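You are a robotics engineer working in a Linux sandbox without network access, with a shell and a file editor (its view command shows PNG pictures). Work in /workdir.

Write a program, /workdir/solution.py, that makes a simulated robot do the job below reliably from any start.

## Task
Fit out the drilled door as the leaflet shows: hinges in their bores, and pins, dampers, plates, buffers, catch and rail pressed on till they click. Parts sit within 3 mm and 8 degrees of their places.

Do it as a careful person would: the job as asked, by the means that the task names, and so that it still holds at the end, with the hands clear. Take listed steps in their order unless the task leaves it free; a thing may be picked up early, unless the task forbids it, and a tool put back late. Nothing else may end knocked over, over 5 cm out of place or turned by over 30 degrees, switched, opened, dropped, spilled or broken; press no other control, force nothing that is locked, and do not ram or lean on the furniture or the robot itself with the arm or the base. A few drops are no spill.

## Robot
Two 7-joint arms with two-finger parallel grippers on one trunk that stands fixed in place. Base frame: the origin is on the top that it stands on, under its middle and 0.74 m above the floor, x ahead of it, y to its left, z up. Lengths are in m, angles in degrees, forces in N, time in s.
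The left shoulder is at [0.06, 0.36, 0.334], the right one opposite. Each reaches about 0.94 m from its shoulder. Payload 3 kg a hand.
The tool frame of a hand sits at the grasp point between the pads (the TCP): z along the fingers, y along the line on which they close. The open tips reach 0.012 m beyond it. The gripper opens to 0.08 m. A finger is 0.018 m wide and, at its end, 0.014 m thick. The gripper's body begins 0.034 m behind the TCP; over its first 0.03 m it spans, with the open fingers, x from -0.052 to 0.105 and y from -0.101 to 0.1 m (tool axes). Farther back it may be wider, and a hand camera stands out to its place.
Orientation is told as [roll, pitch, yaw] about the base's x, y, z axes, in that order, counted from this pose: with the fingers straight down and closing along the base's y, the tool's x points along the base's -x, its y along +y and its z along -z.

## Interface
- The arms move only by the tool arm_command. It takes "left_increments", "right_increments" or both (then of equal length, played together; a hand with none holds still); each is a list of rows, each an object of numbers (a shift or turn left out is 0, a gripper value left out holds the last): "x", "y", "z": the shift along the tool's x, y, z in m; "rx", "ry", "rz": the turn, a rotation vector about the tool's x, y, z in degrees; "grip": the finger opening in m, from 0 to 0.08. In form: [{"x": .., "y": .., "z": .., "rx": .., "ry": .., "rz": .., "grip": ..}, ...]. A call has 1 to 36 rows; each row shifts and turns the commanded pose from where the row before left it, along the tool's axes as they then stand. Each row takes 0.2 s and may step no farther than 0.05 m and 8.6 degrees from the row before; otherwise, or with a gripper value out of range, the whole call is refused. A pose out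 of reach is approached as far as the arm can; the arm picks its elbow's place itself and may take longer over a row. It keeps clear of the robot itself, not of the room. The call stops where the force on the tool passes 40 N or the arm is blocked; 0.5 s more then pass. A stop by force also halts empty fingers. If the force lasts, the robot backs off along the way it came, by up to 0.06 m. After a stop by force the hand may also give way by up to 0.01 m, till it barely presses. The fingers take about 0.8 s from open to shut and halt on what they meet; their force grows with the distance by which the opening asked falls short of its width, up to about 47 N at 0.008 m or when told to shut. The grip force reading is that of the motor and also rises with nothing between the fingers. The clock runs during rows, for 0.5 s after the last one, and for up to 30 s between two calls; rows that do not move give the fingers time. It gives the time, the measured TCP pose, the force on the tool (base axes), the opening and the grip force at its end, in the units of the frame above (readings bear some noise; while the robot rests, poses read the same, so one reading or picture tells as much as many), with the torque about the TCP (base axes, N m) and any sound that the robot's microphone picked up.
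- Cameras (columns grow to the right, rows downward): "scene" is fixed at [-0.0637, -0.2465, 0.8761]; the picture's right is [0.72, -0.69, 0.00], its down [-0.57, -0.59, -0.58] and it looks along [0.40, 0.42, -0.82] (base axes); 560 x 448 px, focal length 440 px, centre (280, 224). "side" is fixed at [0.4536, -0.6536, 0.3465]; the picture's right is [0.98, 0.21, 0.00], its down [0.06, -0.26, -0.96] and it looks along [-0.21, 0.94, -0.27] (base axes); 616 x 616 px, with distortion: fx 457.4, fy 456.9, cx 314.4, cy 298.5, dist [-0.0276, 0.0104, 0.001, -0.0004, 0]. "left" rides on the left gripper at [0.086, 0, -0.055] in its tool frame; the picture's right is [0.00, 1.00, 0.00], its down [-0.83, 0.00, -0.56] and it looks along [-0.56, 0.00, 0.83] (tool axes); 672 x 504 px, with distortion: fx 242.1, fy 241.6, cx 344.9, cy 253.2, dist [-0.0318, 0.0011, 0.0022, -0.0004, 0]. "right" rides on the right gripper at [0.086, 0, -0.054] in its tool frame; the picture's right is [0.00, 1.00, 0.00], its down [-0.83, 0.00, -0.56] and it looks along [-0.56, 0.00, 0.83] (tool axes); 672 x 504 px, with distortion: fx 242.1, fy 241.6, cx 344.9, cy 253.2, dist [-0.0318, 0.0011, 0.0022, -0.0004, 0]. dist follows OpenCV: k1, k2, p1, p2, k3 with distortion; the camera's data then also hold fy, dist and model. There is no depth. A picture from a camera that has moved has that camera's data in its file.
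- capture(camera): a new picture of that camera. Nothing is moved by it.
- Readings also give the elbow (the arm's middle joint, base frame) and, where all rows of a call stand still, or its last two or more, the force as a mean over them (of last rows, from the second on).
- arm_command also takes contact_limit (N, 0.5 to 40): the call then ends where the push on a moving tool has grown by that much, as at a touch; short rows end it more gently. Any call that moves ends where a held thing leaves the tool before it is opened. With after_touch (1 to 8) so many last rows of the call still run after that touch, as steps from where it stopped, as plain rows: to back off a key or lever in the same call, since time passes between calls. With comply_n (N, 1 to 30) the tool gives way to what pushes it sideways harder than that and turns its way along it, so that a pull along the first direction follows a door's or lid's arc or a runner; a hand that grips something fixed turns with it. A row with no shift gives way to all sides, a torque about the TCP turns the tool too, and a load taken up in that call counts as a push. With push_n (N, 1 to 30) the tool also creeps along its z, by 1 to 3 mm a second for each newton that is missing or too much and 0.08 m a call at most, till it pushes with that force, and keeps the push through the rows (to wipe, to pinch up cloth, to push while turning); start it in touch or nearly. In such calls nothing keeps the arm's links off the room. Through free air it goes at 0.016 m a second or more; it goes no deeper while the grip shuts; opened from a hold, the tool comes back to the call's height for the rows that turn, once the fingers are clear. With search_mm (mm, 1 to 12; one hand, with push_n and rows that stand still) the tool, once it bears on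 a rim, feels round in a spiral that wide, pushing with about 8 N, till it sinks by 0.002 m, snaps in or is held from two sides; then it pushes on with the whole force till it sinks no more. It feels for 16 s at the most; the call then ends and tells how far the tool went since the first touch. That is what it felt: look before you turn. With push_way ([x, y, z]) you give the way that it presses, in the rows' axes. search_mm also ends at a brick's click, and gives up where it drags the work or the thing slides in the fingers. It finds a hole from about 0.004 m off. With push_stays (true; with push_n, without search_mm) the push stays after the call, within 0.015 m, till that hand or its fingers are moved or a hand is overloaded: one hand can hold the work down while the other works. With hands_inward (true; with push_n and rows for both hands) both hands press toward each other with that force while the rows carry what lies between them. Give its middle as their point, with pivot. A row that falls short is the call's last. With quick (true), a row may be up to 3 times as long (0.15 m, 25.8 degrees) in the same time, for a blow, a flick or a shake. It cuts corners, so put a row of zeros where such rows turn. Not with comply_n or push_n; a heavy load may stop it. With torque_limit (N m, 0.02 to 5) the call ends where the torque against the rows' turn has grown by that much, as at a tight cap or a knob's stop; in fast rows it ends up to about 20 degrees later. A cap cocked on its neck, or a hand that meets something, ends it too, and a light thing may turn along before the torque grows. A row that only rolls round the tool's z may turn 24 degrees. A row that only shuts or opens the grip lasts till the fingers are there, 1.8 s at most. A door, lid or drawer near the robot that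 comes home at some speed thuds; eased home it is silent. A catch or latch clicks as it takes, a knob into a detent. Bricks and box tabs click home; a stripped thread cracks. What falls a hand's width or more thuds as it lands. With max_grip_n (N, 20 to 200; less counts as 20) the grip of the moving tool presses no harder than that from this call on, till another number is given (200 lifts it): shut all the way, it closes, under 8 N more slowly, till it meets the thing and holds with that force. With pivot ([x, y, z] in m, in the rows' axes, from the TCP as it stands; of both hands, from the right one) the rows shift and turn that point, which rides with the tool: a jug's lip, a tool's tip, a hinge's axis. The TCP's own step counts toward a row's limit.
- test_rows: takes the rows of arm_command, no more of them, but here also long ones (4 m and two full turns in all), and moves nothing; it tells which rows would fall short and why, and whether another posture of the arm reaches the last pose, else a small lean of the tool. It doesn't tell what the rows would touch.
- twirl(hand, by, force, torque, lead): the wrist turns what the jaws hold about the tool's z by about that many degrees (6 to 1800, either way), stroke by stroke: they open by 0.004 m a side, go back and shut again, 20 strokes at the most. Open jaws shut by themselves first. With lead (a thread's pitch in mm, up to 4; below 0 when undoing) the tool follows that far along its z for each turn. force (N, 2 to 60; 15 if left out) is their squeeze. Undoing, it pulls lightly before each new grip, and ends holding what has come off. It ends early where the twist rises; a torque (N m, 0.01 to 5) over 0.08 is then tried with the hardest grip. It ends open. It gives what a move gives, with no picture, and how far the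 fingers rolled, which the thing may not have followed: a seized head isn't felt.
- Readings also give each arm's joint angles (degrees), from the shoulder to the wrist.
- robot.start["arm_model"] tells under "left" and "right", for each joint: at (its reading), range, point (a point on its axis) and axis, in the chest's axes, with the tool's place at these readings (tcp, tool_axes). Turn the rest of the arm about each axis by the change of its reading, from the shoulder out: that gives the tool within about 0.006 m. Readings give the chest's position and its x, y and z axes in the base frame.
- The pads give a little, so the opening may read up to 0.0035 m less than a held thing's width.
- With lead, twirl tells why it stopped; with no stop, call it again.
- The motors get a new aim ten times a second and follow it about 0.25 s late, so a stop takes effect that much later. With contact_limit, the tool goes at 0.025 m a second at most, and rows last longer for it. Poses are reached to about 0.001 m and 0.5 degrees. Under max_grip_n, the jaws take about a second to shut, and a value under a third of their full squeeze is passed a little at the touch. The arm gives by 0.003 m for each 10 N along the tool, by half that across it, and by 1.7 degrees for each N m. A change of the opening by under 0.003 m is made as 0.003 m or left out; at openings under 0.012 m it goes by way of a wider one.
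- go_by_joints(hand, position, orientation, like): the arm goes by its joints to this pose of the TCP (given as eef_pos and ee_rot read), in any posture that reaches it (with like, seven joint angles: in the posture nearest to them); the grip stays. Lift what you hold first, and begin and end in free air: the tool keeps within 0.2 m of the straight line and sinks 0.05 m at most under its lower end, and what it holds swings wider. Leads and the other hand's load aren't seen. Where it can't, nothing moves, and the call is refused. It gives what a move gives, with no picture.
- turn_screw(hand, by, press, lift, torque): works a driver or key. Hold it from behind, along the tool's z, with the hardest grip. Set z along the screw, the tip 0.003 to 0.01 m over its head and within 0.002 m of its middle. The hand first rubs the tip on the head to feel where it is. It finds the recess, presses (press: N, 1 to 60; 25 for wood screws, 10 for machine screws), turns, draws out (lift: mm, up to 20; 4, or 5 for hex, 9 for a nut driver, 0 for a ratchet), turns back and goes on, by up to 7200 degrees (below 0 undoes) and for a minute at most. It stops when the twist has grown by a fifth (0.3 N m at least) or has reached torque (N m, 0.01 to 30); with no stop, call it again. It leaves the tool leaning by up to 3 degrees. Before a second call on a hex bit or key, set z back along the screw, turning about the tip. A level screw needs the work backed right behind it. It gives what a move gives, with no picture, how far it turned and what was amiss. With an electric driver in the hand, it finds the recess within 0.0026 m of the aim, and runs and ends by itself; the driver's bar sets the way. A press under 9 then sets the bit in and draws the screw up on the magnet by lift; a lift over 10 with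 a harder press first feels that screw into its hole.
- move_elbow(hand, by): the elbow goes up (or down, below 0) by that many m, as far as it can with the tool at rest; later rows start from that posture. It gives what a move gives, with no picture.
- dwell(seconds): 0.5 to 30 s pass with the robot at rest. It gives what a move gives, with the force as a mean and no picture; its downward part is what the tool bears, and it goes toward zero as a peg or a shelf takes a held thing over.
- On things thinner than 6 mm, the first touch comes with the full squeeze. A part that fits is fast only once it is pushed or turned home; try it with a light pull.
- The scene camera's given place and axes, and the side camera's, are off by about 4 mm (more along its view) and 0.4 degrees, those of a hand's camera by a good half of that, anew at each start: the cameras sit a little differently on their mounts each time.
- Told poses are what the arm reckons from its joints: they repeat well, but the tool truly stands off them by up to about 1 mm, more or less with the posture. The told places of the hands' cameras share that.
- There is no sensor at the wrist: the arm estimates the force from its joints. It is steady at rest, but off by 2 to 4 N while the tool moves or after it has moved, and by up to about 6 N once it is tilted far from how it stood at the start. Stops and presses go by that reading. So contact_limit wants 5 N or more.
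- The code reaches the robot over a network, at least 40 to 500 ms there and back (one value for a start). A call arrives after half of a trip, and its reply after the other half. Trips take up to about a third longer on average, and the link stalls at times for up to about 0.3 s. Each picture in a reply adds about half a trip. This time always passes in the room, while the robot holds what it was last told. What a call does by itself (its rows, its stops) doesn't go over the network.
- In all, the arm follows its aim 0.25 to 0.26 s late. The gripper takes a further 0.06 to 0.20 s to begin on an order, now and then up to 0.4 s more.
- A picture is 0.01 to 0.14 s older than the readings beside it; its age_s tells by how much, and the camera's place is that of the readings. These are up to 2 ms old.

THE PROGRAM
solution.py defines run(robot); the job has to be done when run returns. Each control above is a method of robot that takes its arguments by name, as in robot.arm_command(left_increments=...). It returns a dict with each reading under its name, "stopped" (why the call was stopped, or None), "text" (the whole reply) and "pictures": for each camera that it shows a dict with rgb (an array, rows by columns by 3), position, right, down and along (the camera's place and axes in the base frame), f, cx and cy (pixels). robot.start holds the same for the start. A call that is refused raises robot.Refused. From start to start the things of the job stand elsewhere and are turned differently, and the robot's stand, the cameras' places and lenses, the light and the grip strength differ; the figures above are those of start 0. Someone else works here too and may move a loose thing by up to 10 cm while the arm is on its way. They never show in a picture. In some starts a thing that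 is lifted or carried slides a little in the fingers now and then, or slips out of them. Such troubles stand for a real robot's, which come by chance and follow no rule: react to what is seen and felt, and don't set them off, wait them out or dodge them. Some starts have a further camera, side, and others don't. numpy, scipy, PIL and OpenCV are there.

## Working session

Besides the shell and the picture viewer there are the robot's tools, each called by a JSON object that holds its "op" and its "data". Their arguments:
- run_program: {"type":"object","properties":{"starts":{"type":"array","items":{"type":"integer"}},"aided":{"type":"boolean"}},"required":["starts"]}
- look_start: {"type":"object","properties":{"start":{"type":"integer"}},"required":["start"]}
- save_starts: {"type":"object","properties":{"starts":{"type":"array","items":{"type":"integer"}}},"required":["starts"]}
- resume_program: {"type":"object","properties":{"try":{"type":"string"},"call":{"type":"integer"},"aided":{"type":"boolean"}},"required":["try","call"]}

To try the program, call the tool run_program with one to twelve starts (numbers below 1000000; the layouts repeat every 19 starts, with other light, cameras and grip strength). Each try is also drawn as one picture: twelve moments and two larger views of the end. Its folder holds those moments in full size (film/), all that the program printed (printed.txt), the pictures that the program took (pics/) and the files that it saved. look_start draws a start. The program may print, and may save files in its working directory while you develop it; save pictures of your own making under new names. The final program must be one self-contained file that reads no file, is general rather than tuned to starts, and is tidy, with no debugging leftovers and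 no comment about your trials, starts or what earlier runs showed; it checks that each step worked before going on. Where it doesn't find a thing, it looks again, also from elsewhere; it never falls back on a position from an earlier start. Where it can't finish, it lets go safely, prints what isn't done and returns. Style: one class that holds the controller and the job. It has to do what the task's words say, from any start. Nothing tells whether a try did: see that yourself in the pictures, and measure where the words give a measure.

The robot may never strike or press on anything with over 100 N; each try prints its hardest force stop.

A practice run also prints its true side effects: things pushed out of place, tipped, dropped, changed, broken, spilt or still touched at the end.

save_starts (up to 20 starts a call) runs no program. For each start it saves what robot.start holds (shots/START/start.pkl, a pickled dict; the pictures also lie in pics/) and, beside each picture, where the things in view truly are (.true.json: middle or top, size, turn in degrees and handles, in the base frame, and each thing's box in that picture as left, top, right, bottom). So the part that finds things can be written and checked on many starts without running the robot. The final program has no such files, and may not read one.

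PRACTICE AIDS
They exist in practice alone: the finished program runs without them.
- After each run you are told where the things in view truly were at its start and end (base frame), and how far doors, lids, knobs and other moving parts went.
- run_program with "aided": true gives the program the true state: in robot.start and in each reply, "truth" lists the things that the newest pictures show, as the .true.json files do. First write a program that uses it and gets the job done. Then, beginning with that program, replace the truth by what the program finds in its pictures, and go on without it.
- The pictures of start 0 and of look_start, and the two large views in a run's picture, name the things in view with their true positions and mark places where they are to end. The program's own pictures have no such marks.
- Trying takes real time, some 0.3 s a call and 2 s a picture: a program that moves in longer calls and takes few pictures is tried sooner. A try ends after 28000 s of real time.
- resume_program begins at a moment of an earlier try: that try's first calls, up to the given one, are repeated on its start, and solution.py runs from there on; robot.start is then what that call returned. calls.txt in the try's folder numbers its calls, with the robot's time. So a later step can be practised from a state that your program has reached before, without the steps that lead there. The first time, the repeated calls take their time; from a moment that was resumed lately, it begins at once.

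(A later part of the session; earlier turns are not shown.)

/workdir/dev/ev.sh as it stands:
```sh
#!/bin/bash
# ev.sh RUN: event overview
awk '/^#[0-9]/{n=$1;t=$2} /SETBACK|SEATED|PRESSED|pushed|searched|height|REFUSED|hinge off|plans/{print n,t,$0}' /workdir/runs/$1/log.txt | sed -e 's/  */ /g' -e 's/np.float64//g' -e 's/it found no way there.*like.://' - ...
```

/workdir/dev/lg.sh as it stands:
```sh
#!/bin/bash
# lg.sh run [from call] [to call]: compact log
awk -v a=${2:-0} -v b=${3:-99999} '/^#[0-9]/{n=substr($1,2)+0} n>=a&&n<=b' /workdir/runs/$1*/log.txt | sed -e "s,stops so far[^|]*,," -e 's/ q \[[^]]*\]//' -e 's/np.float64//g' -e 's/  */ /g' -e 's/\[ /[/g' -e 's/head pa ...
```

{"op": "run_program", "data": {"starts": [57,21,79,54,55,36,49,50,51,52,56,60], "aided": true}}

```text
start 57: the program ran to its end; ended at 1699 s after 953 calls; force stops 0; side effects: none; picture: runs/027_start57/film.png
truly, at the start (base frame, m): cup hinge middle [0.205, 0.635, 0.016], turned 27.0 degrees; cup hinge middle [0.325, 0.445, 0.044], turned -90.0 degrees; hinge damper middle [0.451, 0.583, 0.018], turned -39.0 degrees; cross plate middle [0.236, 0.44, 0.021], turned -90.0 degrees; hinge damper middle [0.433, 0.322, 0.02], turned 163.0 degrees; cross plate middle [0.13, 0.549, 0.01], turned 106.0 degrees; locking pin middle [0.231, -0.09, 0.015], turned 60.0 degrees; locking pin middle [0.34, -0.014, 0.015], turned 76.0 degrees; locking pin middle [0.287, -0.045, 0.024], turned -90.0 degrees; locking pin middle [0.295, -0.093, 0.015], turned 136.0 degrees; door buffer middle [0.307, -0.149, 0.016], turned 79.0 degrees; door buffer middle [0.492, -0.085, 0.007], turned -121.0 degrees; catch button middle [0.271, -0.171, 0.02], turned -100.0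 degrees; glove rail middle [0.31, -0.12, 0.04], turned 0.0 degrees; door leaflet middle [0.565, 0.195, 0.133], turned -90.0 degrees; green kit board middle [0.31, 0.195, 0.013], turned -90.0 degrees
truly, at the end (base frame, m): cup hinge middle [0.379, 0.089, 0.05], turned -90.0 degrees; cup hinge middle [0.38, 0.3, 0.05], turned -89.0 degrees; hinge damper middle [0.381, 0.089, 0.048], turned -90.0 degrees; cross plate middle [0.391, 0.3, 0.071], turned -89.0 degrees; hinge damper middle [0.382, 0.3, 0.048], turned -89.0 degrees; cross plate middle [0.39, 0.089, 0.071], turned -90.0 degrees; locking pin middle [0.373, 0.276, 0.029], turned 63.0 degrees; locking pin middle [0.373, 0.324, 0.028], turned -71.0 degrees; locking pin middle [0.372, 0.114, 0.028], turned -42.0 degrees; locking pin middle [0.372, 0.066, 0.028], turned 23.0 degrees; door buffer middle [0.201, 0.04, 0.028], turned 112.0 degrees; door buffer middle [0.201, 0.35, 0.028], turned -147.0 degrees; catch button middle [0.203, 0.195, 0.026], turned -116.0 degrees; glove rail middle [0.266, 0.195, 0.042], turned -90.0 degrees; chopstick middle [0.176, -0.57, 0.002], turned -90.0 degrees; chopstick middle [0.16, -0.57, 0.002], turned -90.0 degrees
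The door is fitted out.

start 21: the program ran to its end; ended at 1294 s after 808 calls; force stops 0; side effects: none; picture: runs/027_start21/film.png
truly, at the start (base frame, m): cup hinge middle [0.484, 0.429, 0.035], turned 140.0 degrees; cup hinge middle [0.358, 0.231, 0.044], turned 98.0 degrees; hinge damper middle [0.346, 0.449, 0.011], turned 136.0 degrees; cross plate middle [0.242, 0.279, 0.021], turned 21.0 degrees; hinge damper middle [0.359, 0.365, 0.02], turned -141.0 degrees; cross plate middle [0.46, 0.281, 0.021], turned 61.0 degrees; locking pin middle [0.315, -0.28, 0.015], turned -91.0 degrees; locking pin middle [0.331, -0.215, 0.015], turned -92.0 degrees; locking pin middle [0.206, -0.287, 0.015], turned 167.0 degrees; locking pin middle [0.275, -0.292, 0.015], turned -118.0 degrees; door buffer middle [0.438, -0.047, 0.016], turned -105.0 degrees; door buffer middle [0.421, -0.286, 0.016], turned 166.0 degrees; catch button middle [0.332, -0.397, 0.011], turned 89.0 degrees; glove rail middle [0.31, -0.32, 0.04], turned 0.0 degrees; door leaflet middle [0.571, -0.014, 0.133], turned -90.0 degrees; green kit board middle [0.31, -0.005, 0.013], turned -90.0 degrees
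truly, at the end (base frame, m): cup hinge middle [0.378, -0.111, 0.05], turned -90.0 degrees; cup hinge middle [0.378, 0.099, 0.05], turned -91.0 degrees; hinge damper middle [0.38, 0.099, 0.048], turned -90.0 degrees; cross plate middle [0.389, -0.111, 0.071], turned -90.0 degrees; locking pin middle [0.372, -0.135, 0.028], turned 79.0 degrees; locking pin middle [0.372, 0.075, 0.028], turned 10.0 degrees; locking pin middle [0.372, 0.123, 0.028], turned -69.0 degrees; locking pin middle [0.372, -0.087, 0.028], turned -84.0 degrees; door buffer middle [0.2, -0.161, 0.028], turned 37.0 degrees; door buffer middle [0.2, 0.149, 0.028], turned -42.0 degrees; catch button middle [0.202, -0.006, 0.026], turned -105.0 degrees; glove rail middle [0.265, -0.006, 0.042], turned -90.0 degrees; chopstick middle [0.176, -0.77, 0.002], turned -90.0 degrees; chopstick middle [0.16, -0.77, 0.002], turned -90.0 degrees
The door is fitted out.

start 79: the program ran to its end; ended at 1757 s after 939 calls; force stops 0; side effects: none; picture: runs/027_start79/film.png
truly, at the start (base frame, m): cup hinge middle [0.305, 0.364, 0.035], turned 69.0 degrees; cup hinge middle [0.325, 0.145, 0.044], turned -90.0 degrees; hinge damper middle [0.503, 0.346, 0.011], turned -67.0 degrees; cross plate middle [0.236, 0.14, 0.021], turned -90.0 degrees; hinge damper middle [0.411, 0.218, 0.02], turned 32.0 degrees; cross plate middle [0.221, 0.245, 0.021], turned -166.0 degrees; locking pin middle [0.352, -0.313, 0.015], turned -83.0 degrees; locking pin middle [0.321, -0.378, 0.015], turned -115.0 degrees; locking pin middle [0.207, -0.381, 0.015], turned 157.0 degrees; locking pin middle [0.333, -0.345, 0.024], turned -90.0 degrees; door buffer middle [0.487, -0.368, 0.007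], turned -150.0 degrees; door buffer middle [0.289, -0.518, 0.01], turned 19.0 degrees; catch button middle [0.367, -0.494, 0.011], turned 9.0 degrees; glove rail middle [0.31, -0.42, 0.04], turned 0.0 degrees; door leaflet middle [0.581, -0.099, 0.133], turned -91.0 degrees; drilled door middle [0.29, -0.105, 0.018], turned -90.0 degrees
truly, at the end (base frame, m): cup hinge middle [0.38, -0.21, 0.05], turned -90.0 degrees; cup hinge middle [0.379, 0.0, 0.05], turned -89.0 degrees; hinge damper middle [0.383, -0.21, 0.048], turned -90.0 degrees; cross plate middle [0.39, 0.0, 0.071], turned -89.0 degrees; hinge damper middle [0.381, 0.0, 0.048], turned -89.0 degrees; cross plate middle [0.391, -0.209, 0.071], turned -90.0 degrees; locking pin middle [0.373, -0.024, 0.028], turned 17.0 degrees; locking pin middle [0.373, -0.186, 0.029], turned -74.0 degrees; locking pin middle [0.372, 0.024, 0.028], turned -119.0 degrees; locking pin middle [0.373, -0.234, 0.029], turned 74.0 degrees; door buffer middle [0.201, 0.05, 0.028], turned 126.0 degrees; door buffer middle [0.202, -0.26, 0.028], turned 86.0 degrees; catch button middle [0.203, -0.105, 0.026], turned 116.0 degrees; glove rail middle [0.287, -0.034, 0.033], turned 144.0 degrees
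Stopped: the rail cannot be brought home
Not fitted: rail

start 54: the program ran to its end; ended at 1948 s after 950 calls; force stops 0; side effects: none; picture: runs/027_start54/film.png
truly, at the start (base frame, m): cup hinge middle [0.528, 0.485, 0.016], turned -74.0 degrees; cup hinge middle [0.325, 0.345, 0.044], turned -90.0 degrees; hinge damper middle [0.402, 0.337, 0.02], turned -108.0 degrees; cross plate middle [0.236, 0.34, 0.021], turned -90.0 degrees; hinge damper middle [0.203, 0.464, 0.02], turned -97.0 degrees; cross plate middle [0.264, 0.449, 0.021], turned 127.0 degrees; locking pin middle [0.195, -0.145, 0.024], turned -90.0 degrees; locking pin middle [0.332, -0.118, 0.015], turned 6.0 degrees; locking pin middle [0.287, -0.145, 0.024], turned -90.0 degrees; locking pin middle [0.196, -0.184, 0.015], turned 36.0 degrees; door buffer middle [0.21, -0.311, 0.007], turned -51.0 degrees; door buffer middle [0.338, -0.28, 0.016], turned 127.0 degrees; catch button middle [0.127, -0.249, 0.011], turned 18.0 degrees; glove rail middle [0.31, -0.22, 0.04], turned 0.0 degrees; door leaflet middle [0.577, 0.106, 0.133], turned -92.0 degrees
truly, at the end (base frame, m): cup hinge middle [0.379, -0.011, 0.05], turned -90.0 degrees; cup hinge middle [0.379, 0.199, 0.05], turned -90.0 degrees; hinge damper middle [0.381, 0.199, 0.048], turned -90.0 degrees; cross plate middle [0.39, 0.199, 0.071], turned -90.0 degrees; hinge damper middle [0.382, -0.011, 0.048], turned -90.0 degrees; cross plate middle [0.39, -0.011, 0.071], turned -90.0 degrees; locking pin middle [0.372, 0.013, 0.029], turned -158.0 degrees; locking pin middle [0.372, -0.035, 0.028], turned 45.0 degrees; locking pin middle [0.372, 0.223, 0.028], turned -150.0 degrees; locking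 pin middle [0.372, 0.175, 0.029], turned 89.0 degrees; door buffer middle [0.201, -0.061, 0.028], turned 93.0 degrees; door buffer middle [0.2, 0.249, 0.028], turned -175.0 degrees; catch button middle [0.202, 0.094, 0.026], turned 110.0 degrees; glove rail middle [0.265, 0.094, 0.042], turned -90.0 degrees; chopstick middle [0.176, -0.67, 0.002], turned -90.0 degrees; chopstick middle [0.16, -0.67, 0.002], turned -90.0 degrees
The door is fitted out.

start 55: the program ran to its end; ended at 1821 s after 1116 calls; force stops 1, the hardest at 41 N; side effects: none; picture: runs/027_start55/film.png
truly, at the start (base frame, m): cup hinge middle [0.52, 0.372, 0.035], turned -180.0 degrees; cup hinge middle [0.347, 0.378, 0.044], turned 91.0 degrees; hinge damper middle [0.298, 0.519, 0.011], turned -164.0 degrees; cross plate middle [0.236, 0.34, 0.021], turned -90.0 degrees; hinge damper middle [0.219, 0.501, 0.011], turned -151.0 degrees; cross plate middle [0.147, 0.486, 0.01], turned 32.0 degrees; locking pin middle [0.345, -0.109, 0.015], turned 117.0 degrees; locking pin middle [0.206, -0.178, 0.015], turned 38.0 degrees; locking pin middle [0.242, -0.18, 0.015], turned 105.0 degrees; locking pin middle [0.131, -0.189, 0.006], turned 32.0 degrees; door buffer middle [0.346, -0.314, 0.007], turned 165.0 degrees; door buffer middle [0.297, -0.318, 0.007], turned 31.0 degrees; catch button middle [0.231, -0.291, 0.011], turned -132.0 degrees; glove rail middle [0.31, -0.22, 0.04], turned 0.0 degrees; door leaflet middle [0.565, 0.095, 0.133], turned -90.0 degrees; green kit board middle [0.31, 0.095, 0.013], turned -90.0 degrees
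truly, at the end (base frame, m): cup hinge middle [0.379, 0.2, 0.05], turned -90.0 degrees; cup hinge middle [0.379, -0.009, 0.05], turned -89.0 degrees; hinge damper middle [0.382, 0.2, 0.048], turned -89.0 degrees; cross plate middle [0.39, 0.2, 0.071], turned -90.0 degrees; hinge damper middle [0.382, -0.009, 0.048], turned -89.0 degrees; cross plate middle [0.39, -0.009, 0.071], turned -89.0 degrees; locking pin middle [0.373, 0.224, 0.028], turned -61.0 degrees; locking pin middle [0.372, 0.014, 0.028], turned -48.0 degrees; locking pin middle [0.372, -0.034, 0.028], turned 42.0 degrees; locking pin middle [0.372, 0.176, 0.028], turned -176.0 degrees; door buffer middle [0.201, 0.251, 0.028], turned 34.0 degrees; door buffer middle [0.201, -0.059, 0.028], turned 83.0 degrees; catch button middle [0.203, 0.096, 0.026], turned 169.0 degrees; glove rail middle [0.266, 0.095, 0.042], turned -90.0 degrees; chopstick middle [0.176, -0.67, 0.002], turned -90.0 degrees; chopstick middle [0.16, -0.67, 0.002], turned -90.0 degrees
The door is fitted out.

start 36: the program ran to its end; ended at 1992 s after 1167 calls; force stops 2, the hardest at 40 N; side effects: none; picture: runs/027_start36/film.png
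truly, at the start (base frame, m): cup hinge middle [0.52, 0.372, 0.035], turned -180.0 degrees; cup hinge middle [0.347, 0.378, 0.044], turned 91.0 degrees; hinge damper middle [0.298, 0.519, 0.011], turned -164.0 degrees; cross plate middle [0.236, 0.34, 0.021], turned -90.0 degrees; hinge damper middle [0.219, 0.501, 0.011], turned -151.0 degrees; cross plate middle [0.147, 0.486, 0.01], turned 32.0 degrees; locking pin middle [0.345, -0.109, 0.015], turned 117.0 degrees; locking pin middle [0.206, -0.178, 0.015], turned 38.0 degrees; locking pin middle [0.242, -0.18, 0.015], turned 105.0 degrees; locking pin middle [0.131, -0.189, 0.006], turned 32.0 degrees; door buffer middle [0.346, -0.314, 0.007], turned 165.0 degrees; door buffer middle [0.297, -0.318, 0.007], turned 31.0 degrees; catch button middle [0.231, -0.291, 0.011], turned -132.0 degrees; glove rail middle [0.31, -0.22, 0.04], turned 0.0 degrees; door leaflet middle [0.565, 0.095, 0.133], turned -90.0 degrees
truly, at the end (base frame, m): cup hinge middle [0.379, -0.01, 0.05], turned -90.0 degrees; cup hinge middle [0.378, 0.2, 0.05], turned -90.0 degrees; hinge damper middle [0.381, 0.2, 0.048], turned -91.0 degrees; cross plate middle [0.389, 0.2, 0.071], turned -90.0 degrees; hinge damper middle [0.382, -0.01, 0.048], turned -90.0 degrees; cross plate middle [0.391, -0.01, 0.071], turned -90.0 degrees; locking pin middle [0.371, 0.224, 0.028], turned -88.0 degrees; locking pin middle [0.372, 0.014, 0.029], turned -61.0 degrees; locking pin middle [0.372, -0.034, 0.029], turned 46.0 degrees; locking pin middle [0.371, 0.176, 0.028], turned 58.0 degrees; door buffer middle [0.199, 0.25, 0.028], turned 60.0 degrees; door buffer middle [0.201, -0.06, 0.028], turned -151.0 degrees; catch button middle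 [0.202, 0.095, 0.026], turned 170.0 degrees; glove rail middle [0.265, 0.095, 0.042], turned -90.0 degrees; chopstick middle [0.176, -0.67, 0.002], turned -90.0 degrees; chopstick middle [0.16, -0.67, 0.002], turned -90.0 degrees
The door is fitted out.

start 49: the program ran to its end; ended at 1742 s after 991 calls; force stops 1, the hardest at 40 N; side effects: none; picture: runs/027_start49/film.png
truly, at the start (base frame, m): cup hinge middle [0.39, 0.564, 0.044], turned -12.0 degrees; cup hinge middle [0.325, 0.445, 0.044], turned -90.0 degrees; hinge damper middle [0.325, 0.598, 0.011], turned 173.0 degrees; cross plate middle [0.222, 0.482, 0.021], turned 107.0 degrees; hinge damper middle [0.127, 0.534, 0.011], turned -100.0 degrees; cross plate middle [0.229, 0.573, 0.021], turned 50.0 degrees; locking pin middle [0.195, -0.045, 0.024], turned -90.0 degrees; locking pin middle [0.164, -0.088, 0.015], turned 64.0 degrees; locking pin middle [0.287, -0.045, 0.024], turned -90.0 degrees; locking pin middle [0.271, -0.088, 0.015], turned 65.0 degrees; door buffer middle [0.271, -0.165, 0.016], turned 172.0 degrees; door buffer middle [0.449, -0.075, 0.016], turned 85.0 degrees; catch button middle [0.156, -0.178, 0.02], turned -30.0 degrees; glove rail middle [0.31, -0.12, 0.04], turned 0.0 degrees; door leaflet middle [0.565, 0.195, 0.133], turned -90.0 degrees; green kit board middle [0.31, 0.195, 0.013], turned -90.0 degrees
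truly, at the end (base frame, m): cup hinge middle [0.378, 0.089, 0.05], turned -90.0 degrees; cup hinge middle [0.378, 0.299, 0.05], turned -90.0 degrees; hinge damper middle [0.38, 0.089, 0.048], turned -90.0 degrees; cross plate middle [0.389, 0.299, 0.071], turned -90.0 degrees; hinge damper middle [0.38, 0.299, 0.048], turned -90.0 degrees; cross plate middle [0.389, 0.089, 0.071], turned -89.0 degrees; locking pin middle [0.371, 0.323, 0.028], turned -60.0 degrees; locking pin middle [0.372, 0.065, 0.028], turned 49.0 degrees; locking pin middle [0.371, 0.275, 0.028], turned 105.0 degrees; locking pin middle [0.371, 0.113, 0.029], turned 159.0 degrees; door buffer middle [0.2, 0.039, 0.028], turned 102.0 degrees; door buffer middle [0.2, 0.349, 0.028], turned 146.0 degrees; catch button middle [0.202, 0.194, 0.026], turned -120.0 degrees; glove rail middle [0.265, 0.194, 0.042], turned -90.0 degrees; chopstick middle [0.176, -0.57, 0.002], turned -90.0 degrees; chopstick middle [0.16, -0.57, 0.002], turned -90.0 degrees
The door is fitted out.

start 50: the program ran to its end; ended at 1419 s after 862 calls; force stops 0; side effects: none; picture: runs/027_start50/film.png
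truly, at the start (base frame, m): cup hinge middle [0.322, 0.498, 0.038], turned 146.0 degrees; cup hinge middle [0.322, 0.373, 0.044], turned -5.0 degrees; hinge damper middle [0.495, 0.428, 0.011], turned 93.0 degrees; cross plate middle [0.236, 0.34, 0.021], turned -90.0 degrees; hinge damper middle [0.487, 0.513, 0.011], turned -8.0 degrees; cross plate middle [0.409, 0.365, 0.021], turned 23.0 degrees; locking pin middle [0.235, -0.19, 0.015], turned 120.0 degrees; locking pin middle [0.159, -0.173, 0.015], turned 21.0 degrees; locking pin middle [0.309, -0.179, 0.015], turned 25.0 degrees; locking pin middle [0.201, -0.175, 0.015], turned 36.0 degrees; door buffer middle [0.158, -0.269, 0.016], turned 58.0 degrees; door buffer middle [0.481, -0.221, 0.01], turned 34.0 degrees; catch button middle [0.478, -0.176, 0.011], turned -46.0 degrees; glove rail middle [0.31, -0.22, 0.04], turned 0.0 degrees; door leaflet middle [0.576, 0.093, 0.133], turned -89.0 degrees
truly, at the end (base frame, m): cup hinge middle [0.378, -0.01, 0.05], turned -90.0 degrees; cup hinge middle [0.379, 0.2, 0.05], turned -90.0 degrees; hinge damper middle [0.381, -0.011, 0.048], turned -90.0 degrees; cross plate middle [0.39, 0.2, 0.071], turned -90.0 degrees; hinge damper middle [0.382, 0.2, 0.048], turned -88.0 degrees; cross plate middle [0.389, -0.01, 0.071], turned -89.0 degrees; locking pin middle [0.372, 0.014, 0.028], turned -69.0 degrees; locking pin middle [0.372, 0.176, 0.029], turned 36.0 degrees; locking pin middle [0.372, 0.224, 0.028], turned -43.0 degrees; locking pin middle [0.372, -0.034, 0.028], turned 97.0 degrees; door buffer middle [0.2, -0.06, 0.028], turned 14.0 degrees; door buffer middle [0.201, 0.25, 0.028], turned -16.0 degrees; catch button middle [0.203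, 0.095, 0.026], turned -1.0 degrees; glove rail middle [0.266, 0.095, 0.042], turned -90.0 degrees; chopstick middle [0.176, -0.67, 0.002], turned -90.0 degrees; chopstick middle [0.16, -0.67, 0.002], turned -90.0 degrees
The door is fitted out.

start 51: the program ran to its end; ended at 1599 s after 902 calls; force stops 1, the hardest at 40 N; side effects: none; picture: runs/027_start51/film.png
truly, at the start (base frame, m): cup hinge middle [0.188, 0.564, 0.044], turned -162.0 degrees; cup hinge middle [0.325, 0.445, 0.044], turned -90.0 degrees; hinge damper middle [0.366, 0.508, 0.02], turned -76.0 degrees; cross plate middle [0.236, 0.44, 0.021], turned -90.0 degrees; hinge damper middle [0.473, 0.504, 0.017], turned -104.0 degrees; cross plate middle [0.485, 0.618, 0.012], turned 167.0 degrees; locking pin middle [0.348, -0.018, 0.015], turned -82.0 degrees; locking pin middle [0.063, 0.068, 0.006], turned -69.0 degrees; locking pin middle [0.287, -0.045, 0.024], turned -90.0 degrees; locking pin middle [0.349, -0.078, 0.015], turned 154.0 degrees; door buffer middle [0.441, 0.114, 0.016], turned 131.0 degrees; door buffer middle [0.405, -0.084, 0.016], turned 82.0 degrees; catch button middle [0.148, -0.143, 0.011], turned 52.0 degrees; glove rail middle [0.31, -0.12, 0.04], turned 0.0 degrees; door leaflet middle [0.565, 0.195, 0.133], turned -90.0 degrees; green kit board middle [0.31, 0.195, 0.013], turned -90.0 degrees
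truly, at the end (base frame, m): cup hinge middle [0.38, 0.09, 0.05], turned -90.0 degrees; cup hinge middle [0.379, 0.3, 0.05], turned -91.0 degrees; hinge damper middle [0.382, 0.3, 0.048], turned -90.0 degrees; cross plate middle [0.391, 0.09, 0.071], turned -89.0 degrees; hinge damper middle [0.382, 0.09, 0.048], turned -90.0 degrees; cross plate middle [0.39, 0.3, 0.071], turned -91.0 degrees; locking pin middle [0.373, 0.115, 0.028], turned -87.0 degrees; locking pin middle [0.373, 0.067, 0.028], turned 1.0 degrees; locking pin middle [0.373, 0.325, 0.028], turned -44.0 degrees; locking pin middle [0.373, 0.277, 0.028], turned 66.0 degrees; door buffer middle [0.202, 0.351, 0.028], turned 142.0 degrees; door buffer middle [0.202, 0.041, 0.028], turned -91.0 degrees; catch button middle [0.204, 0.196, 0.026], turned -114.0 degrees; glove rail middle [0.267, 0.196, 0.042], turned -90.0 degrees; chopstick middle [0.176, -0.57, 0.002], turned -90.0 degrees; chopstick middle [0.16, -0.57, 0.002], turned -90.0 degrees
The door is fitted out.

start 52: the program ran to its end; ended at 1660 s after 956 calls; force stops 0; side effects: none; picture: runs/027_start52/film.png
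truly, at the start (base frame, m): cup hinge middle [0.298, 0.512, 0.016], turned 60.0 degrees; cup hinge middle [0.34, 0.35, 0.044], turned -116.0 degrees; hinge damper middle [0.287, 0.423, 0.02], turned 66.0 degrees; cross plate middle [0.236, 0.34, 0.021], turned -90.0 degrees; hinge damper middle [0.274, 0.487, 0.016], turned -157.0 degrees; cross plate middle [0.461, 0.378, 0.021], turned -87.0 degrees; locking pin middle [0.24, -0.184, 0.015], turned 126.0 degrees; locking pin middle [0.33, -0.17, 0.015], turned 93.0 degrees; door buffer middle [0.443, -0.118, 0.016], turned -154.0 degrees; catch button middle [0.2, -0.281, 0.02], turned 34.0 degrees; glove rail middle [0.31, -0.22, 0.04], turned 0.0 degrees; door leaflet middle [0.573, 0.072, 0.133], turned -88.0 degrees; green kit board middle [0.31, 0.095, 0.013], turned -90.0 degrees; drilled door middle [0.29, 0.095, 0.018], turned -90.0 degrees
truly, at the end (base frame, m): cup hinge middle [0.379, -0.01, 0.05], turned -91.0 degrees; cup hinge middle [0.379, 0.201, 0.05], turned -90.0 degrees; hinge damper middle [0.382, 0.201, 0.048], turned -90.0 degrees; cross plate middle [0.39, 0.201, 0.071], turned -90.0 degrees; hinge damper middle [0.381, -0.01, 0.048], turned -91.0 degrees; cross plate middle [0.39, -0.01, 0.071], turned -91.0 degrees; locking pin middle [0.372, 0.176, 0.028], turned -146.0 degrees; locking pin middle [0.372, -0.034, 0.028], turned 105.0 degrees; locking pin middle [0.372, 0.224, 0.028], turned -76.0 degrees; locking pin middle [0.372, 0.014, 0.028], turned -158.0 degrees; catch button middle [0.203, 0.095, 0.026], turned -86.0 degrees; glove rail middle [0.266, 0.095, 0.042], turned -90.0 degrees; chopstick middle [0.176, -0.67, 0.002], turned -90.0 degrees; chopstick middle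 [0.16, -0.67, 0.002], turned -90.0 degrees; spoon middle [0.12, -0.669, 0.003], turned -90.0 degrees
The door is fitted out.

start 56: the program ran to its end; ended at 2278 s after 1185 calls; force stops 2, the hardest at 41 N; side effects: none; picture: runs/027_start56/film.png
truly, at the start (base frame, m): cup hinge middle [0.511, 0.43, 0.035], turned 27.0 degrees; cup hinge middle [0.336, 0.374, 0.044], turned 82.0 degrees; hinge damper middle [0.311, 0.487, 0.016], turned -170.0 degrees; cross plate middle [0.236, 0.34, 0.021], turned -90.0 degrees; hinge damper middle [0.349, 0.537, 0.011], turned 80.0 degrees; cross plate middle [0.209, 0.432, 0.021], turned -52.0 degrees; locking pin middle [0.187, -0.175, 0.015], turned -164.0 degrees; locking pin middle [0.226, -0.182, 0.015], turned 164.0 degrees; locking pin middle [0.259, -0.191, 0.015], turned -140.0 degrees; locking pin middle [0.336, -0.17, 0.015], turned 118.0 degrees; door buffer middle [0.281, -0.286, 0.016], turned -31.0 degrees; door buffer middle [0.329, -0.296, 0.007], turned -86.0 degrees; catch button middle [0.429, -0.239, 0.02], turned -27.0 degrees; glove rail middle [0.31, -0.22, 0.04], turned 0.0 degrees; door leaflet middle [0.577, 0.104, 0.133], turned -89.0 degrees; drilled door middle [0.29, 0.095, 0.018], turned -90.0 degrees
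truly, at the end (base frame, m): cup hinge middle [0.379, -0.009, 0.05], turned -90.0 degrees; cup hinge middle [0.379, 0.201, 0.05], turned -90.0 degrees; hinge damper middle [0.381, -0.009, 0.048], turned -90.0 degrees; cross plate middle [0.389, 0.201, 0.071], turned -90.0 degrees; hinge damper middle [0.381, 0.201, 0.048], turned -89.0 degrees; cross plate middle [0.39, -0.009, 0.071], turned -89.0 degrees; locking pin middle [0.372, 0.015, 0.028], turned -105.0 degrees; locking pin middle [0.372, 0.177, 0.028], turned 46.0 degrees; locking pin middle [0.372, 0.225, 0.028], turned -68.0 degrees; locking pin middle [0.372, -0.033, 0.028], turned -75.0 degrees; door buffer middle [0.201, -0.059, 0.028], turned 25.0 degrees; door buffer middle [0.2, 0.251, 0.028], turned 114.0 degrees; catch button middle [0.203, 0.096, 0.026], turned -124.0 degrees; glove rail middle [0.266, 0.096, 0.042], turned 90.0 degrees; chopstick middle [0.176, -0.67, 0.002], turned -90.0 degrees; chopstick middle [0.16, -0.67, 0.002], turned -90.0 degrees
The door is fitted out.

start 60: the program ran to its end; ended at 1723 s after 968 calls; force stops 0; side effects: none; picture: runs/027_start60/film.png
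truly, at the start (base frame, m): cup hinge middle [0.305, 0.364, 0.035], turned 69.0 degrees; cup hinge middle [0.325, 0.145, 0.044], turned -90.0 degrees; hinge damper middle [0.503, 0.346, 0.011], turned -67.0 degrees; cross plate middle [0.236, 0.14, 0.021], turned -90.0 degrees; hinge damper middle [0.411, 0.218, 0.02], turned 32.0 degrees; cross plate middle [0.221, 0.245, 0.021], turned -166.0 degrees; locking pin middle [0.352, -0.313, 0.015], turned -83.0 degrees; locking pin middle [0.321, -0.378, 0.015], turned -115.0 degrees; locking pin middle [0.207, -0.381, 0.015], turned 157.0 degrees; locking pin middle [0.333, -0.345, 0.024], turned -90.0 degrees; door buffer middle [0.487, -0.368, 0.007], turned -150.0 degrees; door buffer middle [0.289, -0.518, 0.01], turned 19.0 degrees; catch button middle [0.367, -0.494, 0.011], turned 9.0 degrees; glove rail middle [0.31, -0.42, 0.04], turned 0.0 degrees; door leaflet middle [0.581, -0.099, 0.133], turned -91.0 degrees
truly, at the end (base frame, m): cup hinge middle [0.38, -0.21, 0.05], turned -90.0 degrees; cup hinge middle [0.38, 0.001, 0.05], turned -89.0 degrees; hinge damper middle [0.382, 0.001, 0.048], turned -89.0 degrees; cross plate middle [0.391, 0.001, 0.071], turned -89.0 degrees; hinge damper middle [0.382, -0.21, 0.048], turned -90.0 degrees; cross plate middle [0.391, -0.21, 0.071], turned -90.0 degrees; locking pin middle [0.373, -0.234, 0.029], turned -123.0 degrees; locking pin middle [0.373, -0.186, 0.028], turned -88.0 degrees; locking pin middle [0.372, 0.024, 0.029], turned -64.0 degrees; locking pin middle [0.373, -0.024, 0.029], turned 107.0 degrees; door buffer middle [0.201, 0.05, 0.028], turned 128.0 degrees; door buffer middle [0.202, -0.26, 0.028], turned -73.0 degrees; catch button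 middle [0.203, -0.105, 0.026], turned 115.0 degrees; glove rail middle [0.266, -0.105, 0.042], turned 90.0 degrees
The door is fitted out.
```

```bash
cd /workdir; W=170 dev/ev.sh 027_start79 | tail -40
```

```text
 plan hinge; height 0.07 of 12; pushed 0.07 [-0.3 0.3] 0;#100 t232 SEATED hinge True
 plan hinge; height 11.43 of 12; pushed 11.43 [-0.3 -0.2] 0;#132 t281 SETBACK the hinge does not go in
#138 t291 hinge off by [-0.6 -0.2 0.7] [ 0.3 3. -0.3]
 height 0.55 of 12; pushed 0.55 [-1.5 -0. ] 0;#149 t307 SEATED hinge True
 plan pin;#183 t376 #- go_by_joints REFUSED [52.124, -35.819, -64.408, 162.781, -112.013, 20.23, -40.0]}
#183 t376 #- go_by_joints REFUSED [50.135, -24.602, -64.338, 155.458, -104.299, 23.699, -94.0]}
#183 t376 #- go_by_joints REFUSED [44.916, -1.368, -48.989, 157.035, -108.553, -6.442, -49.0]}
#183 t376 SETBACK no free way for the right arm
 plan pin; height 6.2 of 12.3; pushed 0.52 [ 0.5 -1. ] 1;#245 t494 SEATED pin True
 plan pin; plan pin; height 7.26 of 12.3; pushed 0.59 [ 0.1 -0.8] 1;#331 t653 SEATED pin True
 plan pin;#359 t707 #- go_by_joints REFUSED [-21.914, -23.674, 48.564, 155.039, 101.057, 26.944, -120.35]}
#364 t717 SETBACK the pin has slipped away
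 plan pin; height 9.68 of 12.3; pushed 1.22 [ 0.8 -1.1] 1;#432 t840 SEATED pin True
 plan pin; height 7.93 of 12.3; pushed -1.16 [-0.2 -2.2] 0;#471 t913 SEATED pin False
#481 t927 PRESSED pin 1.34 1 False
 plan damper;#493 t949 SETBACK the damper has been moved
 plan damper; height 1.78 of 48; pushed 0.29 [ 0.3 -0.2] 1;#523 t1006 SEATED damper True
#533 t1020 SETBACK the damper is not where it was
 plan damper; height 22.69 of 48; pushed -0.71 [-0. -0.7] 1;#582 t1113 SEATED damper True
 plan plate; height 1.1 of 26; pushed -0.4 [0.8 0.1] 1;#616 t1172 SEATED plate True
 plan plate; height 4.55 of 26; pushed 2.35 [ 2.2 -0.2] 1;#649 t1229 SEATED plate True
 plan buffer; height 0.29 of 9.1; pushed -1.61 [0.8 1.1] 1;#706 t1327 SEATED buffer True
 plan buffer; height 1.34 of 9.1; pushed -0.26 [ 0.1 -0.7] 1;#774 t1452 SEATED buffer True
 plan catch; height 2.16 of 12; pushed 0.76 [ 0. -0.5] 1;#809 t1514 SEATED catch True
 plan rail; height 9.58 of 11; pushed 8.69 [1. 0.5] 0;#843 t1579 SETBACK the rail does not go in
 height 8.95 of 11; pushed 8.0 [ 0.5 -0. ] 0;#863 t1614 SETBACK the rail does not go in
 height 9.16 of 11; pushed 9.17 [ 0.7 -1.3] 0;#900 t1688 SETBACK the rail does not go in
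 height 10.07 of 11; pushed 10.03 [1.7 0.7] 0;#919 t1721 SETBACK the rail does not go in
#925 t1733 SETBACK no place to lay the rail
#925 t1733 SETBACK no place to lay the rail
#925 t1733 SETBACK no place to lay the rail
#925 t1733 SETBACK no place to lay the rail
#925 t1733 SETBACK the hands cannot meet
#925 t1733 SETBACK the hands cannot meet
#925 t1733 SETBACK the hands cannot meet
#925 t1733 SETBACK the hands cannot meet
#925 t1733 SETBACK no place to lay the rail
#925 t1733 SETBACK no place to lay the rail
#925 t1733 SETBACK no place to lay the rail
#925 t1733 SETBACK no place to lay the rail
```

```bash
cd /workdir; cat runs/027_start*/log.txt | grep SETBACK | sed -e 's/^ *//' | sort | uniq -c | sort -rn; for s in runs/027_start*; do echo $s $(grep -c SETBACK $s/log.txt) $(grep -c slipped $s/log.txt); done
```

```text
     14 SETBACK no free way for the left arm
     12 SETBACK the hands cannot meet
      9 SETBACK the rail does not go in
      8 SETBACK no place to lay the rail
      6 SETBACK no free way for the right arm
      4 SETBACK the right hand is stopped on its way
      4 SETBACK no place to look from
      3 SETBACK no place to lay the pin
      2 SETBACK the rail has slipped away
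      2 SETBACK the pin is not where it was
      2 SETBACK the pin has slid in the fingers
      2 SETBACK the pin cannot be fitted as it is held
      2 SETBACK the buffer has slipped away
      1 SETBACK the plate is not where it was
      1 SETBACK the plate has slipped away
      1 SETBACK the plate has been moved
      1 SETBACK the plate does not click
      1 SETBACK the plate cannot be fitted as it is held
      1 SETBACK the pin has slipped away
      1 SETBACK the pin has been moved
      1 SETBACK the pin does not click
      1 SETBACK the hinge is not where it was
      1 SETBACK the hinge has been moved
      1 SETBACK the hinge does not go in
      1 SETBACK the hand does not get where it should
      1 SETBACK the fingers do not close on the plate
      1 SETBACK the damper is not where it was
      1 SETBACK the damper has slipped away
      1 SETBACK the damper has been moved
      1 SETBACK the catch has slipped away
      1 SETBACK the catch has slid in the fingers
      1 SETBACK the buffer is not seen between the fingers
      1 SETBACK no buffer within reach
runs/027_start21 1 0
runs/027_start36 15 0
runs/027_start49 9 1
runs/027_start50 1 0
runs/027_start51 5 0
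runs/027_start52 2 0
runs/027_start54 6 0
runs/027_start55 4 0
runs/027_start56 11 4
runs/027_start57 10 0
runs/027_start60 5 2
runs/027_start79 21 1
```

```bash
cd /workdir; W=210 dev/lg.sh 027_start79 815 940 | grep -v -E "CHECKPOINT|go_by_joints|view " | head -120
```

```text
#815 t1524 R J err [-0.4 -0.3 0. ] dq 1 -> [370.5 -368.9 174.7] [22.5 2.2 75.2] F [1.3 0.3 -1.1] gap 79.7 
#816 t1527 R J err [-0.4 -0.4 -0.2] dq 0 -> [330. -385.7 120.8] [8.7 -23.5 149.7] F [1.3 -0.7 0.2] gap 79.7 
#818 t1530 R J err [0.1 0.1 0.4] dq 1 -> [350.6 -409.5 125. ] [18. -19.1 92.8] F [-0.7 0.6 -1. ] gap 79.7 
 inspect rail rail 61.82 1.0 [311.4 -420.9 39.9]
 TRUTH rail [310. -420. 40.] yaw 0.0 tilt 0 mine-true [1.4 -0.9 -0.1] my tilt 0 yaw 0
 plans rail [('l', 'M', 23.2), ('r', 'F', 4.2), ('r', 'M', 18.2)]
#820 t1538 R [0 0 0] x1 [19.0] -> [350.6 -409.4 124.9] [18. -19.1 93.1] F [-0.7 0.7 -1. ] gap 19.2 
#821 t1541 R J err [-0.3 -0.2 0.3] dq 1 -> [345.4 -439.7 125.7] [26.5 6.9 50.8] F [1.1 0.3 -0.9] gap 19.2 
#822 t1543 R J err [0.3 0.1 -0.2] dq 2 -> [340.1 -431.8 113.1] [19.5 28.7 10. ] F [0.4 -1.4 -1.3] gap 19.2 
#823 t1545 R [-2.6 -5.3 18.2] x2 -> [332.9 -432.1 95.3] [19.4 28.4 9.9] F [0.6 -2.1 0.3] gap 19.2 
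 refit rail [-0.8 1.1 -0.2] [-0.1 0.1 -0.2] 220.42 398.27
#825 t1546 R [0. 1.2 21.7] x2 -> [322. -424.8 78.1] [19.6 28.7 10. ] F [0.5 -1.5 0.6] gap 19.2 
#826 t1548 R [-0.1 -0.8 0.2] x1 -> [321.9 -425.9 77.7] [19. 28.7 9.3] F [1.4 -1.4 0.4] gap 19.2 
#827 t1550 R [-0.2 0.4 14.1] x8 {cl: 6} -> [314.9 -422.6 65.5] [19. 28.7 9.3] F [1.6 -1.4 -0.4] gap 19.2 
 reached [-0.1 -0.7 0.4] [0.2 -0.1 0.3]
#828 t1551 R [0 0 0] x1 [0.0] -> [314.9 -422.7 65.5] [19.5 28.4 9.5] F [1.2 -1.2 0.1] gap 11.1 
#829 t1553 R [14.3 8.8 -24.9] x7 -> [315.2 -422.7 95.5] [19.5 28.4 9.5] F [0.8 -1. -2.2] gap 11.1 
#830 t1555 R [22.8 14.1 -39.8] x3 -> [315.5 -421.7 143.9] [19.5 28.4 9.5] F [1.6 -1.4 -1.7] gap 11.1 
#831 t1557 R J err [-0.3 0.3 0.3] dq 5 -> [325.3 -331.5 157.7] [22.7 31. 33.5] F [0.8 -1.6 -1.9] gap 11.1 
#832 t1559 R J err [-0.1 0.5 -0.3] dq 0 -> [304.9 -247.6 168.2] [25.8 34.1 57.7] F [2.9 -0.5 -1.5] gap 11.1 
#833 t1561 R J err [-0.4 0.2 -0.3] dq 7 -> [268.2 -101.3 141.1] [19.1 28.6 100.3] F [2.9 -0.2 -1.1] gap 11.1 
 load rail 1 122.19 [-0.1 2.7 -1.4] [-1. 0.3 -0.1]
 TRUTH rail [266. -106. 115.] yaw 91.0 tilt 1 mine-true [0.5 -1.9 -1.4] my tilt 1 yaw -269
#835 t1565 R [-25. -14. 37.3] x4 -> [268.6 -98.5 94.6] [19.8 29.5 100.5] F [1.8 0.1 0. ] gap 11.1 
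 refit door [-0.2 -0.4 -0.6] [0. 0. -0.2] 499.64 535.55
 load rail 1 97.75 [-0.1 0.9 -0.9] [-0.8 0.7 -0.3]
 TRUTH rail [266. -104. 68.] yaw 91.0 tilt 2 mine-true [1. -2.3 -1.8] my tilt 1 yaw -270
#838 t1570 R [-5.1 -2.4 7.2] x1 -> [268.2 -98.4 85. ] [21.3 30.3 101. ] F [1.9 -0.4 -0.3] gap 11.1 
#839 t1571 R [-0.2 0. -0.7] x1 -> [268.3 -97.6 86.1] [21. 29.9 101.3] F [2.3 -0.1 -0.8] gap 11.1 
#840 t1573 R [-8.8 -6. 15.3] x10 {cl: 8} -> [268.4 -98.5 79.1] [21. 29.9 101.3] F [1.3 0.5 -0.1] gap 11.1 row 7 (right hand): TOUCH
 height 9.58 of 11
#841 t1575 R [0. 0. 0.] x8 {'push_n': 14, 'push_way': [-0.5, -0.31, 0.81]} -> [269.5 -97.6 78.2] [21.1 30. 101.4] F [-0.7 -3.8 14.9] gap 11.1 
#842 t1578 R [0.5 0.3 0.4] x8 {'push_n': 14, 'push_way': [-0.5, -0.31, 0.81]} -> [269.5 -97.5 78.2] [21. 30. 101.4] F [0.9 -1.2 13.3] gap 11.1 
 pushed 8.69 [1. 0.5] 0
#843 t1579 R [8.2 5.1 -13.2] x2 -> [267.8 -98.6 90.7] [20.8 30.2 101.2] F [2.7 1.7 -1.8] gap 11.1 
 SETBACK the rail does not go in
#844 t1581 R [26.1 15.9 -41.9] x3 -> [268.1 -98.4 142.5] [20.8 30.1 101.2] F [2.2 0.3 -1.7] gap 11.1 
#845 t1582 R J err [-0.5 0.2 -0.5] dq 1 -> [234.3 -15.5 174.6] [2.3 23.9 145.8] F [-0.1 -0.9 -2. ] gap 11.1 
#847 t1586 R J err [-0.3 -0.1 0. ] dq 4 -> [411.5 -93. 187.5] [1.3 -24.2 175.8] F [0.3 -0.5 -1.1] gap 11.1 
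#849 t1589 R J err [-0.7 0.4 0.3] dq 0 -> [254.5 120.8 238.8] [11.2 -7.9 -144.1] F [1.3 -1.2 -0.8] gap 11.1 
#850 t1591 R J err [-0.4 -0.2 -0.2] dq 1 -> [255.4 96.3 141.2] [11.5 -7.9 -144. ] F [0.3 0.9 0.1] gap 11.1 
 refit door [1.4 -0.1 0. ] [-0. 0. 0.2] 2000.26 2831.03
#852 t1593 R [-5.4 7.7 -38. ] x2 -> [256.1 95.8 180.1] [11.5 -8. -144. ] F [0.8 0.9 -2.3] gap 11.1 
#853 t1594 R J err [-0.1 0.1 0.4] dq 2 -> [234.7 24.3 179.7] [27.9 -7.3 -171. ] F [1.7 1.2 -1.1] gap 11.1 
#854 t1597 R J err [0.4 -0.4 -0.4] dq 10 -> [269.6 -98. 143.2] [21. 30. 101.6] F [1.4 0.8 -1. ] gap 11.1 
 load rail 1 129.4 [0.2 -0.2 0.1] [-1.4 -1.6 -0.1]
 TRUTH rail [267. -103. 118.] yaw 91.0 tilt 3 mine-true [-0.2 -2.5 -3.2] my tilt 2 yaw -269
#856 t1601 R [-25.3 -14.2 39.2] x4 -> [268.6 -97.2 95.1] [19.2 31.8 100.3] F [2.4 0.9 0.4] gap 11.1 
 refit door [-1.4 0.4 -0.1] [0. 0. -0.2] 539.15 579.02
 load rail 1 97.0 [-0. 0.5 -0.9] [-0.4 -0.2 -0.4]
 TRUTH rail [266. -103. 69.] yaw 90.0 tilt 2 mine-true [0.6 -2.8 -3.1] my tilt 0 yaw -270
#859 t1606 R [-5.4 -1.7 6.9] x1 -> [267.7 -96.5 85.4] [19. 32.4 100.7] F [2.3 1.3 0.2] gap 11.1 
#860 t1608 R [-9.3 -4.6 13.7] x9 {cl: 8} -> [267.6 -96.8 79.2] [19.1 32.1 100.8] F [2.9 0.8 0. ] gap 11.1 row 6 (right hand): TOUCH
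 height 8.95 of 11
#861 t1610 R [0. 0. 0.] x8 {'push_n': 14, 'push_way': [-0.53, -0.28, 0.8]} -> [268.4 -96.8 78.2] [18.9 32.5 100.8] F [3.1 -4.1 11.4] gap 11.1 
#862 t1613 R [0.6 -0. 0.4] x8 {'push_n': 14, 'push_way': [-0.54, -0.27, 0.8]} -> [268.6 -96.8 78.2] [19. 32.5 100.8] F [1.5 -0.7 13.6] gap 11.1 
 pushed 8.0 [0.5 -0. ] 0
#863 t1614 R [9.1 4.7 -13.6] x2 -> [267.8 -97.6 91. ] [19. 32.7 100.8] F [2.3 0.6 -3.2] gap 11.1 
 SETBACK the rail does not go in
#864 t1616 R [14.9 27. -45.8] x3 -> [254.4 -84.8 143. ] [19. 32.7 100.8] F [4. 0.9 -3. ] gap 11.1 
#865 t1618 R J err [-0.2 0.6 -0.4] dq 0 -> [309.6 -85.2 181.6] [-9.7 8.8 26.1] F [0.2 0.1 -0.9] gap 11.1 
#867 t1621 R J err [0.4 -0.2 0. ] dq 2 -> [401.9 -210.2 191.6] [12.8 10.6 54.5] F [0.4 0.2 -1.4] gap 11.1 
#868 t1622 R J err [0.6 0.2 0.3] dq 5 -> [402.1 -209.8 166.9] [13.1 10.7 54.9] F [0.1 -0.4 -0.7] gap 11.1 
#870 t1625 R J err [0.2 -0.1 0.8] dq 1 -> [346.5 -183.2 202.2] [32.7 5.2 140.3] F [1.7 0.3 -0.9] gap 11.1 
#871 t1628 R J err [-0.6 -0.4 0.3] dq 1 -> [186. 47.6 178.6] [16.7 -24.8 -100. ] F [1.7 0.6 -1.3] gap 11.1 
 refit door [0. -0.1 0. ] [-0. -0. 0.] 1818.15 2733.5
#873 t1630 R [-2.2 1.3 -4.5] x1 -> [186.6 48.2 183.2] [16.7 -24.8 -100.2] F [1. 0.8 -2. ] gap 11.1 
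#874 t1633 R J err [0.1 -0.2 -0.5] dq 4 -> [198.8 -75.8 177.2] [34.5 8.8 175.4] F [1.5 0.7 -2. ] gap 11.1 
#875 t1635 R J err [0.5 -0.3 -0.5] dq 5 -> [281.5 -86.1 144. ] [19.3 32.4 101.1] F [1.4 0.7 -0.4] gap 11.1 
 load rail 1 126.73 [0.4 -0. 0.2] [-2. -0.6 -0.4]
#877 t1639 R [2.4 1.3 -3.6] x1 -> [281.1 -86. 148.9] [19.3 32.4 100.7] F [1.8 0.7 -2.5] gap 11.1 
#878 t1640 R J err [0. 0. 0.8] dq 5 -> [290.7 -63.5 181.5] [19.3 32.4 100.7] F [2.9 1.3 -2.5] gap 11.1 
#879 t1642 R J err [0.4 0.4 0.2] dq 12 -> [273.8 17.4 190.5] [21.2 28.8 3.7] F [-0.5 -2.1 -2.2] gap 11.1 
#880 t1645 R J err [-0.2 -0.1 -0.3] dq 5 -> [329.8 -50.1 169.7] [-27.1 37.3 -130. ] F [-2.3 -2.1 -1. ] gap 11.1 
#881 t1647 L [0 0 0] x1 [80.0] -> [335.1 635.9 381. ] [0.1 -0.2 45. ] F [-0.7 1. -1.3] gap 80.0 
#882 t1650 L J err [-0.2 0.8 0.3] dq 0 -> [379.3 63.3 173.8] [4. 42.7 27.3] F [-2.9 1.5 -0.4] gap 80.0 
#884 t1653 L J err [0.1 -0.5 -0.3] dq 0 -> [365.3 60. 230.7] [-8.7 24.3 43. ] F [-1.4 0.8 -2.2] gap 80.0 
 load rail 2 62.85 [0.9 1.2 -4.1] [-1.7 1.4 -0.9]
 load rail 1 112.56 [-0.2 -0.5 0.3] [-1.6 -0.2 -0. ]
#887 t1665 L J err [-0.2 0.2 -0.1] dq 0 -> [335.1 635.8 381.2] [-0.2 0.2 45.2] F [-0.7 -0.1 -1.9] gap 80.0 
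 TRUTH rail [321. -37. 149.] yaw -115.0 tilt 36 mine-true [1.1 0.4 -0. ] my tilt 35 yaw -111
#888 t1668 R J err [0.6 0.3 -0.4] dq 2 -> [260.7 6.1 179.5] [16.8 29.5 1.1] F [0.3 -0.3 -0.6] gap 11.1 
#889 t1670 R J err [-0. -0.3 -0.1] dq 7 -> [276.2 -77. 171.4] [16.8 35. 99.6] F [1.2 1.3 -0.9] gap 11.1 
#890 t1672 R J err [0.1 -0.1 -0.5] dq 1 -> [268.8 -100.3 139.5] [16.8 34.9 99.5] F [2.5 1.4 -1.1] gap 11.1 
#891 t1673 R [-28. -11.3 38.3] x4 -> [268.3 -100.5 90.9] [16. 34.8 99.5] F [1.3 1. 0.2] gap 11.1 
 refit door [-0.1 0.5 0.3] [0. 0. 0.1] 596.91 670.19
 load rail 1 74.87 [-1.1 2.1 -2.4] [-1. 2.1 -0.4]
 TRUTH rail [267. -106. 66.] yaw 91.0 tilt 2 mine-true [1.1 -3.4 -2.3] my tilt 3 yaw -270
#894 t1678 R [-6.2 -0.9 3.5] x1 -> [267.5 -96.8 84.3] [19.5 35.5 101.6] F [2. -0.1 -0.7] gap 11.1 
#895 t1679 R [0.6 -0.2 0.3] x1 -> [268.2 -98.2 85.2] [19.5 35.5 101.6] F [2.6 0.8 -0.8] gap 11.1 
#896 t1680 R [-1.1 0.2 0.3] x1 -> [267.5 -97.1 83.9] [19.1 35.1 101.9] F [1.5 -0.1 0.1] gap 11.1 
#897 t1682 R [-9.5 -4.7 13.9] x9 {cl: 8} -> [268.1 -98. 77.6] [19.1 35. 101.9] F [1.1 1.1 0.4] gap 11.1 row 6 (right hand): TOUCH
 height 9.16 of 11
#898 t1684 R [0. 0. 0.] x8 {'push_n': 14, 'push_way': [-0.57, -0.27, 0.77]} -> [268.4 -97.8 77.6] [19.4 35. 102.1] F [-0.4 -3.5 16.1] gap 11.1 
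#899 t1686 R [0.5 0.2 0.5] x8 {'push_n': 14, 'push_way': [-0.57, -0.27, 0.77]} -> [268.1 -97.7 77.6] [19. 35.1 101.8] F [2.3 -2. 12.1] gap 11.1 
 pushed 9.17 [0.7 -1.3] 0
#900 t1688 R [9.1 4.2 -12.2] x2 -> [267.5 -98.2 90.4] [19.1 35.1 101.8] F [2.6 0. -2.2] gap 11.1 
 SETBACK the rail does not go in
#901 t1689 R [17. 26.8 -45.7] x3 -> [254.3 -84.3 142.2] [19.1 35.1 101.9] F [1.8 1.9 -2.3] gap 11.1 
#902 t1692 R J err [-0.2 0.2 -0.2] dq 3 -> [286.5 -95.8 211.9] [-5.9 12.9 19.5] F [0.9 0. -1.7] gap 11.1 
#904 t1697 R J err [-0.1 0.2 -0. ] dq 4 -> [348.4 -78.4 182.6] [12.8 -13.1 173.3] F [0.3 -0.4 -0.1] gap 11.1 
#906 t1699 R J err [-0.3 0.7 -0.3] dq 5 -> [348.2 -77.5 207.4] [12.9 -13.1 173.3] F [1.1 -0.3 -3.5] gap 11.1 
#907 t1701 R J err [0.4 -0.5 0.1] dq 1 -> [358.9 -160.9 174.2] [18.4 -14.7 102.8] F [0.4 0.9 -0.5] gap 11.1 
 refit door [0.6 -0.2 0. ] [0. -0. 0.] 2403.16 3030.74
#909 t1703 R [-2.1 2.5 -7.5] x1 -> [358.2 -160.8 181.9] [18.4 -14.7 102.5] F [0. 0.1 -1.8] gap 11.1 
#910 t1705 R J err [0.3 -0.2 0.2] dq 5 -> [348.4 -77.8 177.3] [29.7 1.4 99.1] F [0.8 -1.7 -0.4] gap 11.1 
#911 t1707 R J err [0.1 -0.4 -0.3] dq 2 -> [256.7 -82.9 142. ] [19.1 35.5 101.5] F [2.5 0.2 -0.2] gap 11.1 
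 load rail 1 123.23 [-0. -1.3 -0.1] [-0.8 -1. -0.1]
 TRUTH rail [254. -88. 117.] yaw 91.0 tilt 2 mine-true [1.1 -2.7 -2.2] my tilt 1 yaw -270
#913 t1711 R [-15.8 -24.6 42.8] x4 -> [268.6 -95.7 93.3] [18.3 36.1 101. ] F [2.5 0.1 -0.4] gap 11.1 
 refit door [-0.6 0.2 -0.1] [0. 0. -0.1] 593.76 658.04
 load rail 1 100.87 [0.1 1.9 0.2] [-1.5 0. -0.5]
 TRUTH rail [267. -102. 68.] yaw 90.0 tilt 2 mine-true [0.2 -3.1 -1.9] my tilt 2 yaw 90
#916 t1716 R [-6.8 -2.3 6. ] x1 -> [268.3 -93.9 84.4] [18.8 38.1 102.1] F [3.3 0.9 0.7] gap 11.1 
#917 t1718 R [-11.3 -4.9 13.6] x10 {cl: 8} -> [269.5 -94.4 78.2] [18.7 37.7 102.1] F [2.2 0.8 2.5] gap 11.1 row 6 (right hand): TOUCH
 height 10.07 of 11
#918 t1720 R [0. 0. 0.] x8 {'push_n': 14, 'push_way': [-0.61, -0.25, 0.75]} -> [269.4 -94.3 78.1] [19. 38. 102.3] F [3.3 -3.5 12.5] gap 11.1 
 pushed 10.03 [1.7 0.7] 0
#919 t1721 R [9.2 3.8 -11.2] x1 -> [269. -94.9 89.6] [19.2 38.1 102.3] F [3.3 0.9 -0.8] gap 11.1 
 SETBACK the rail does not go in
```

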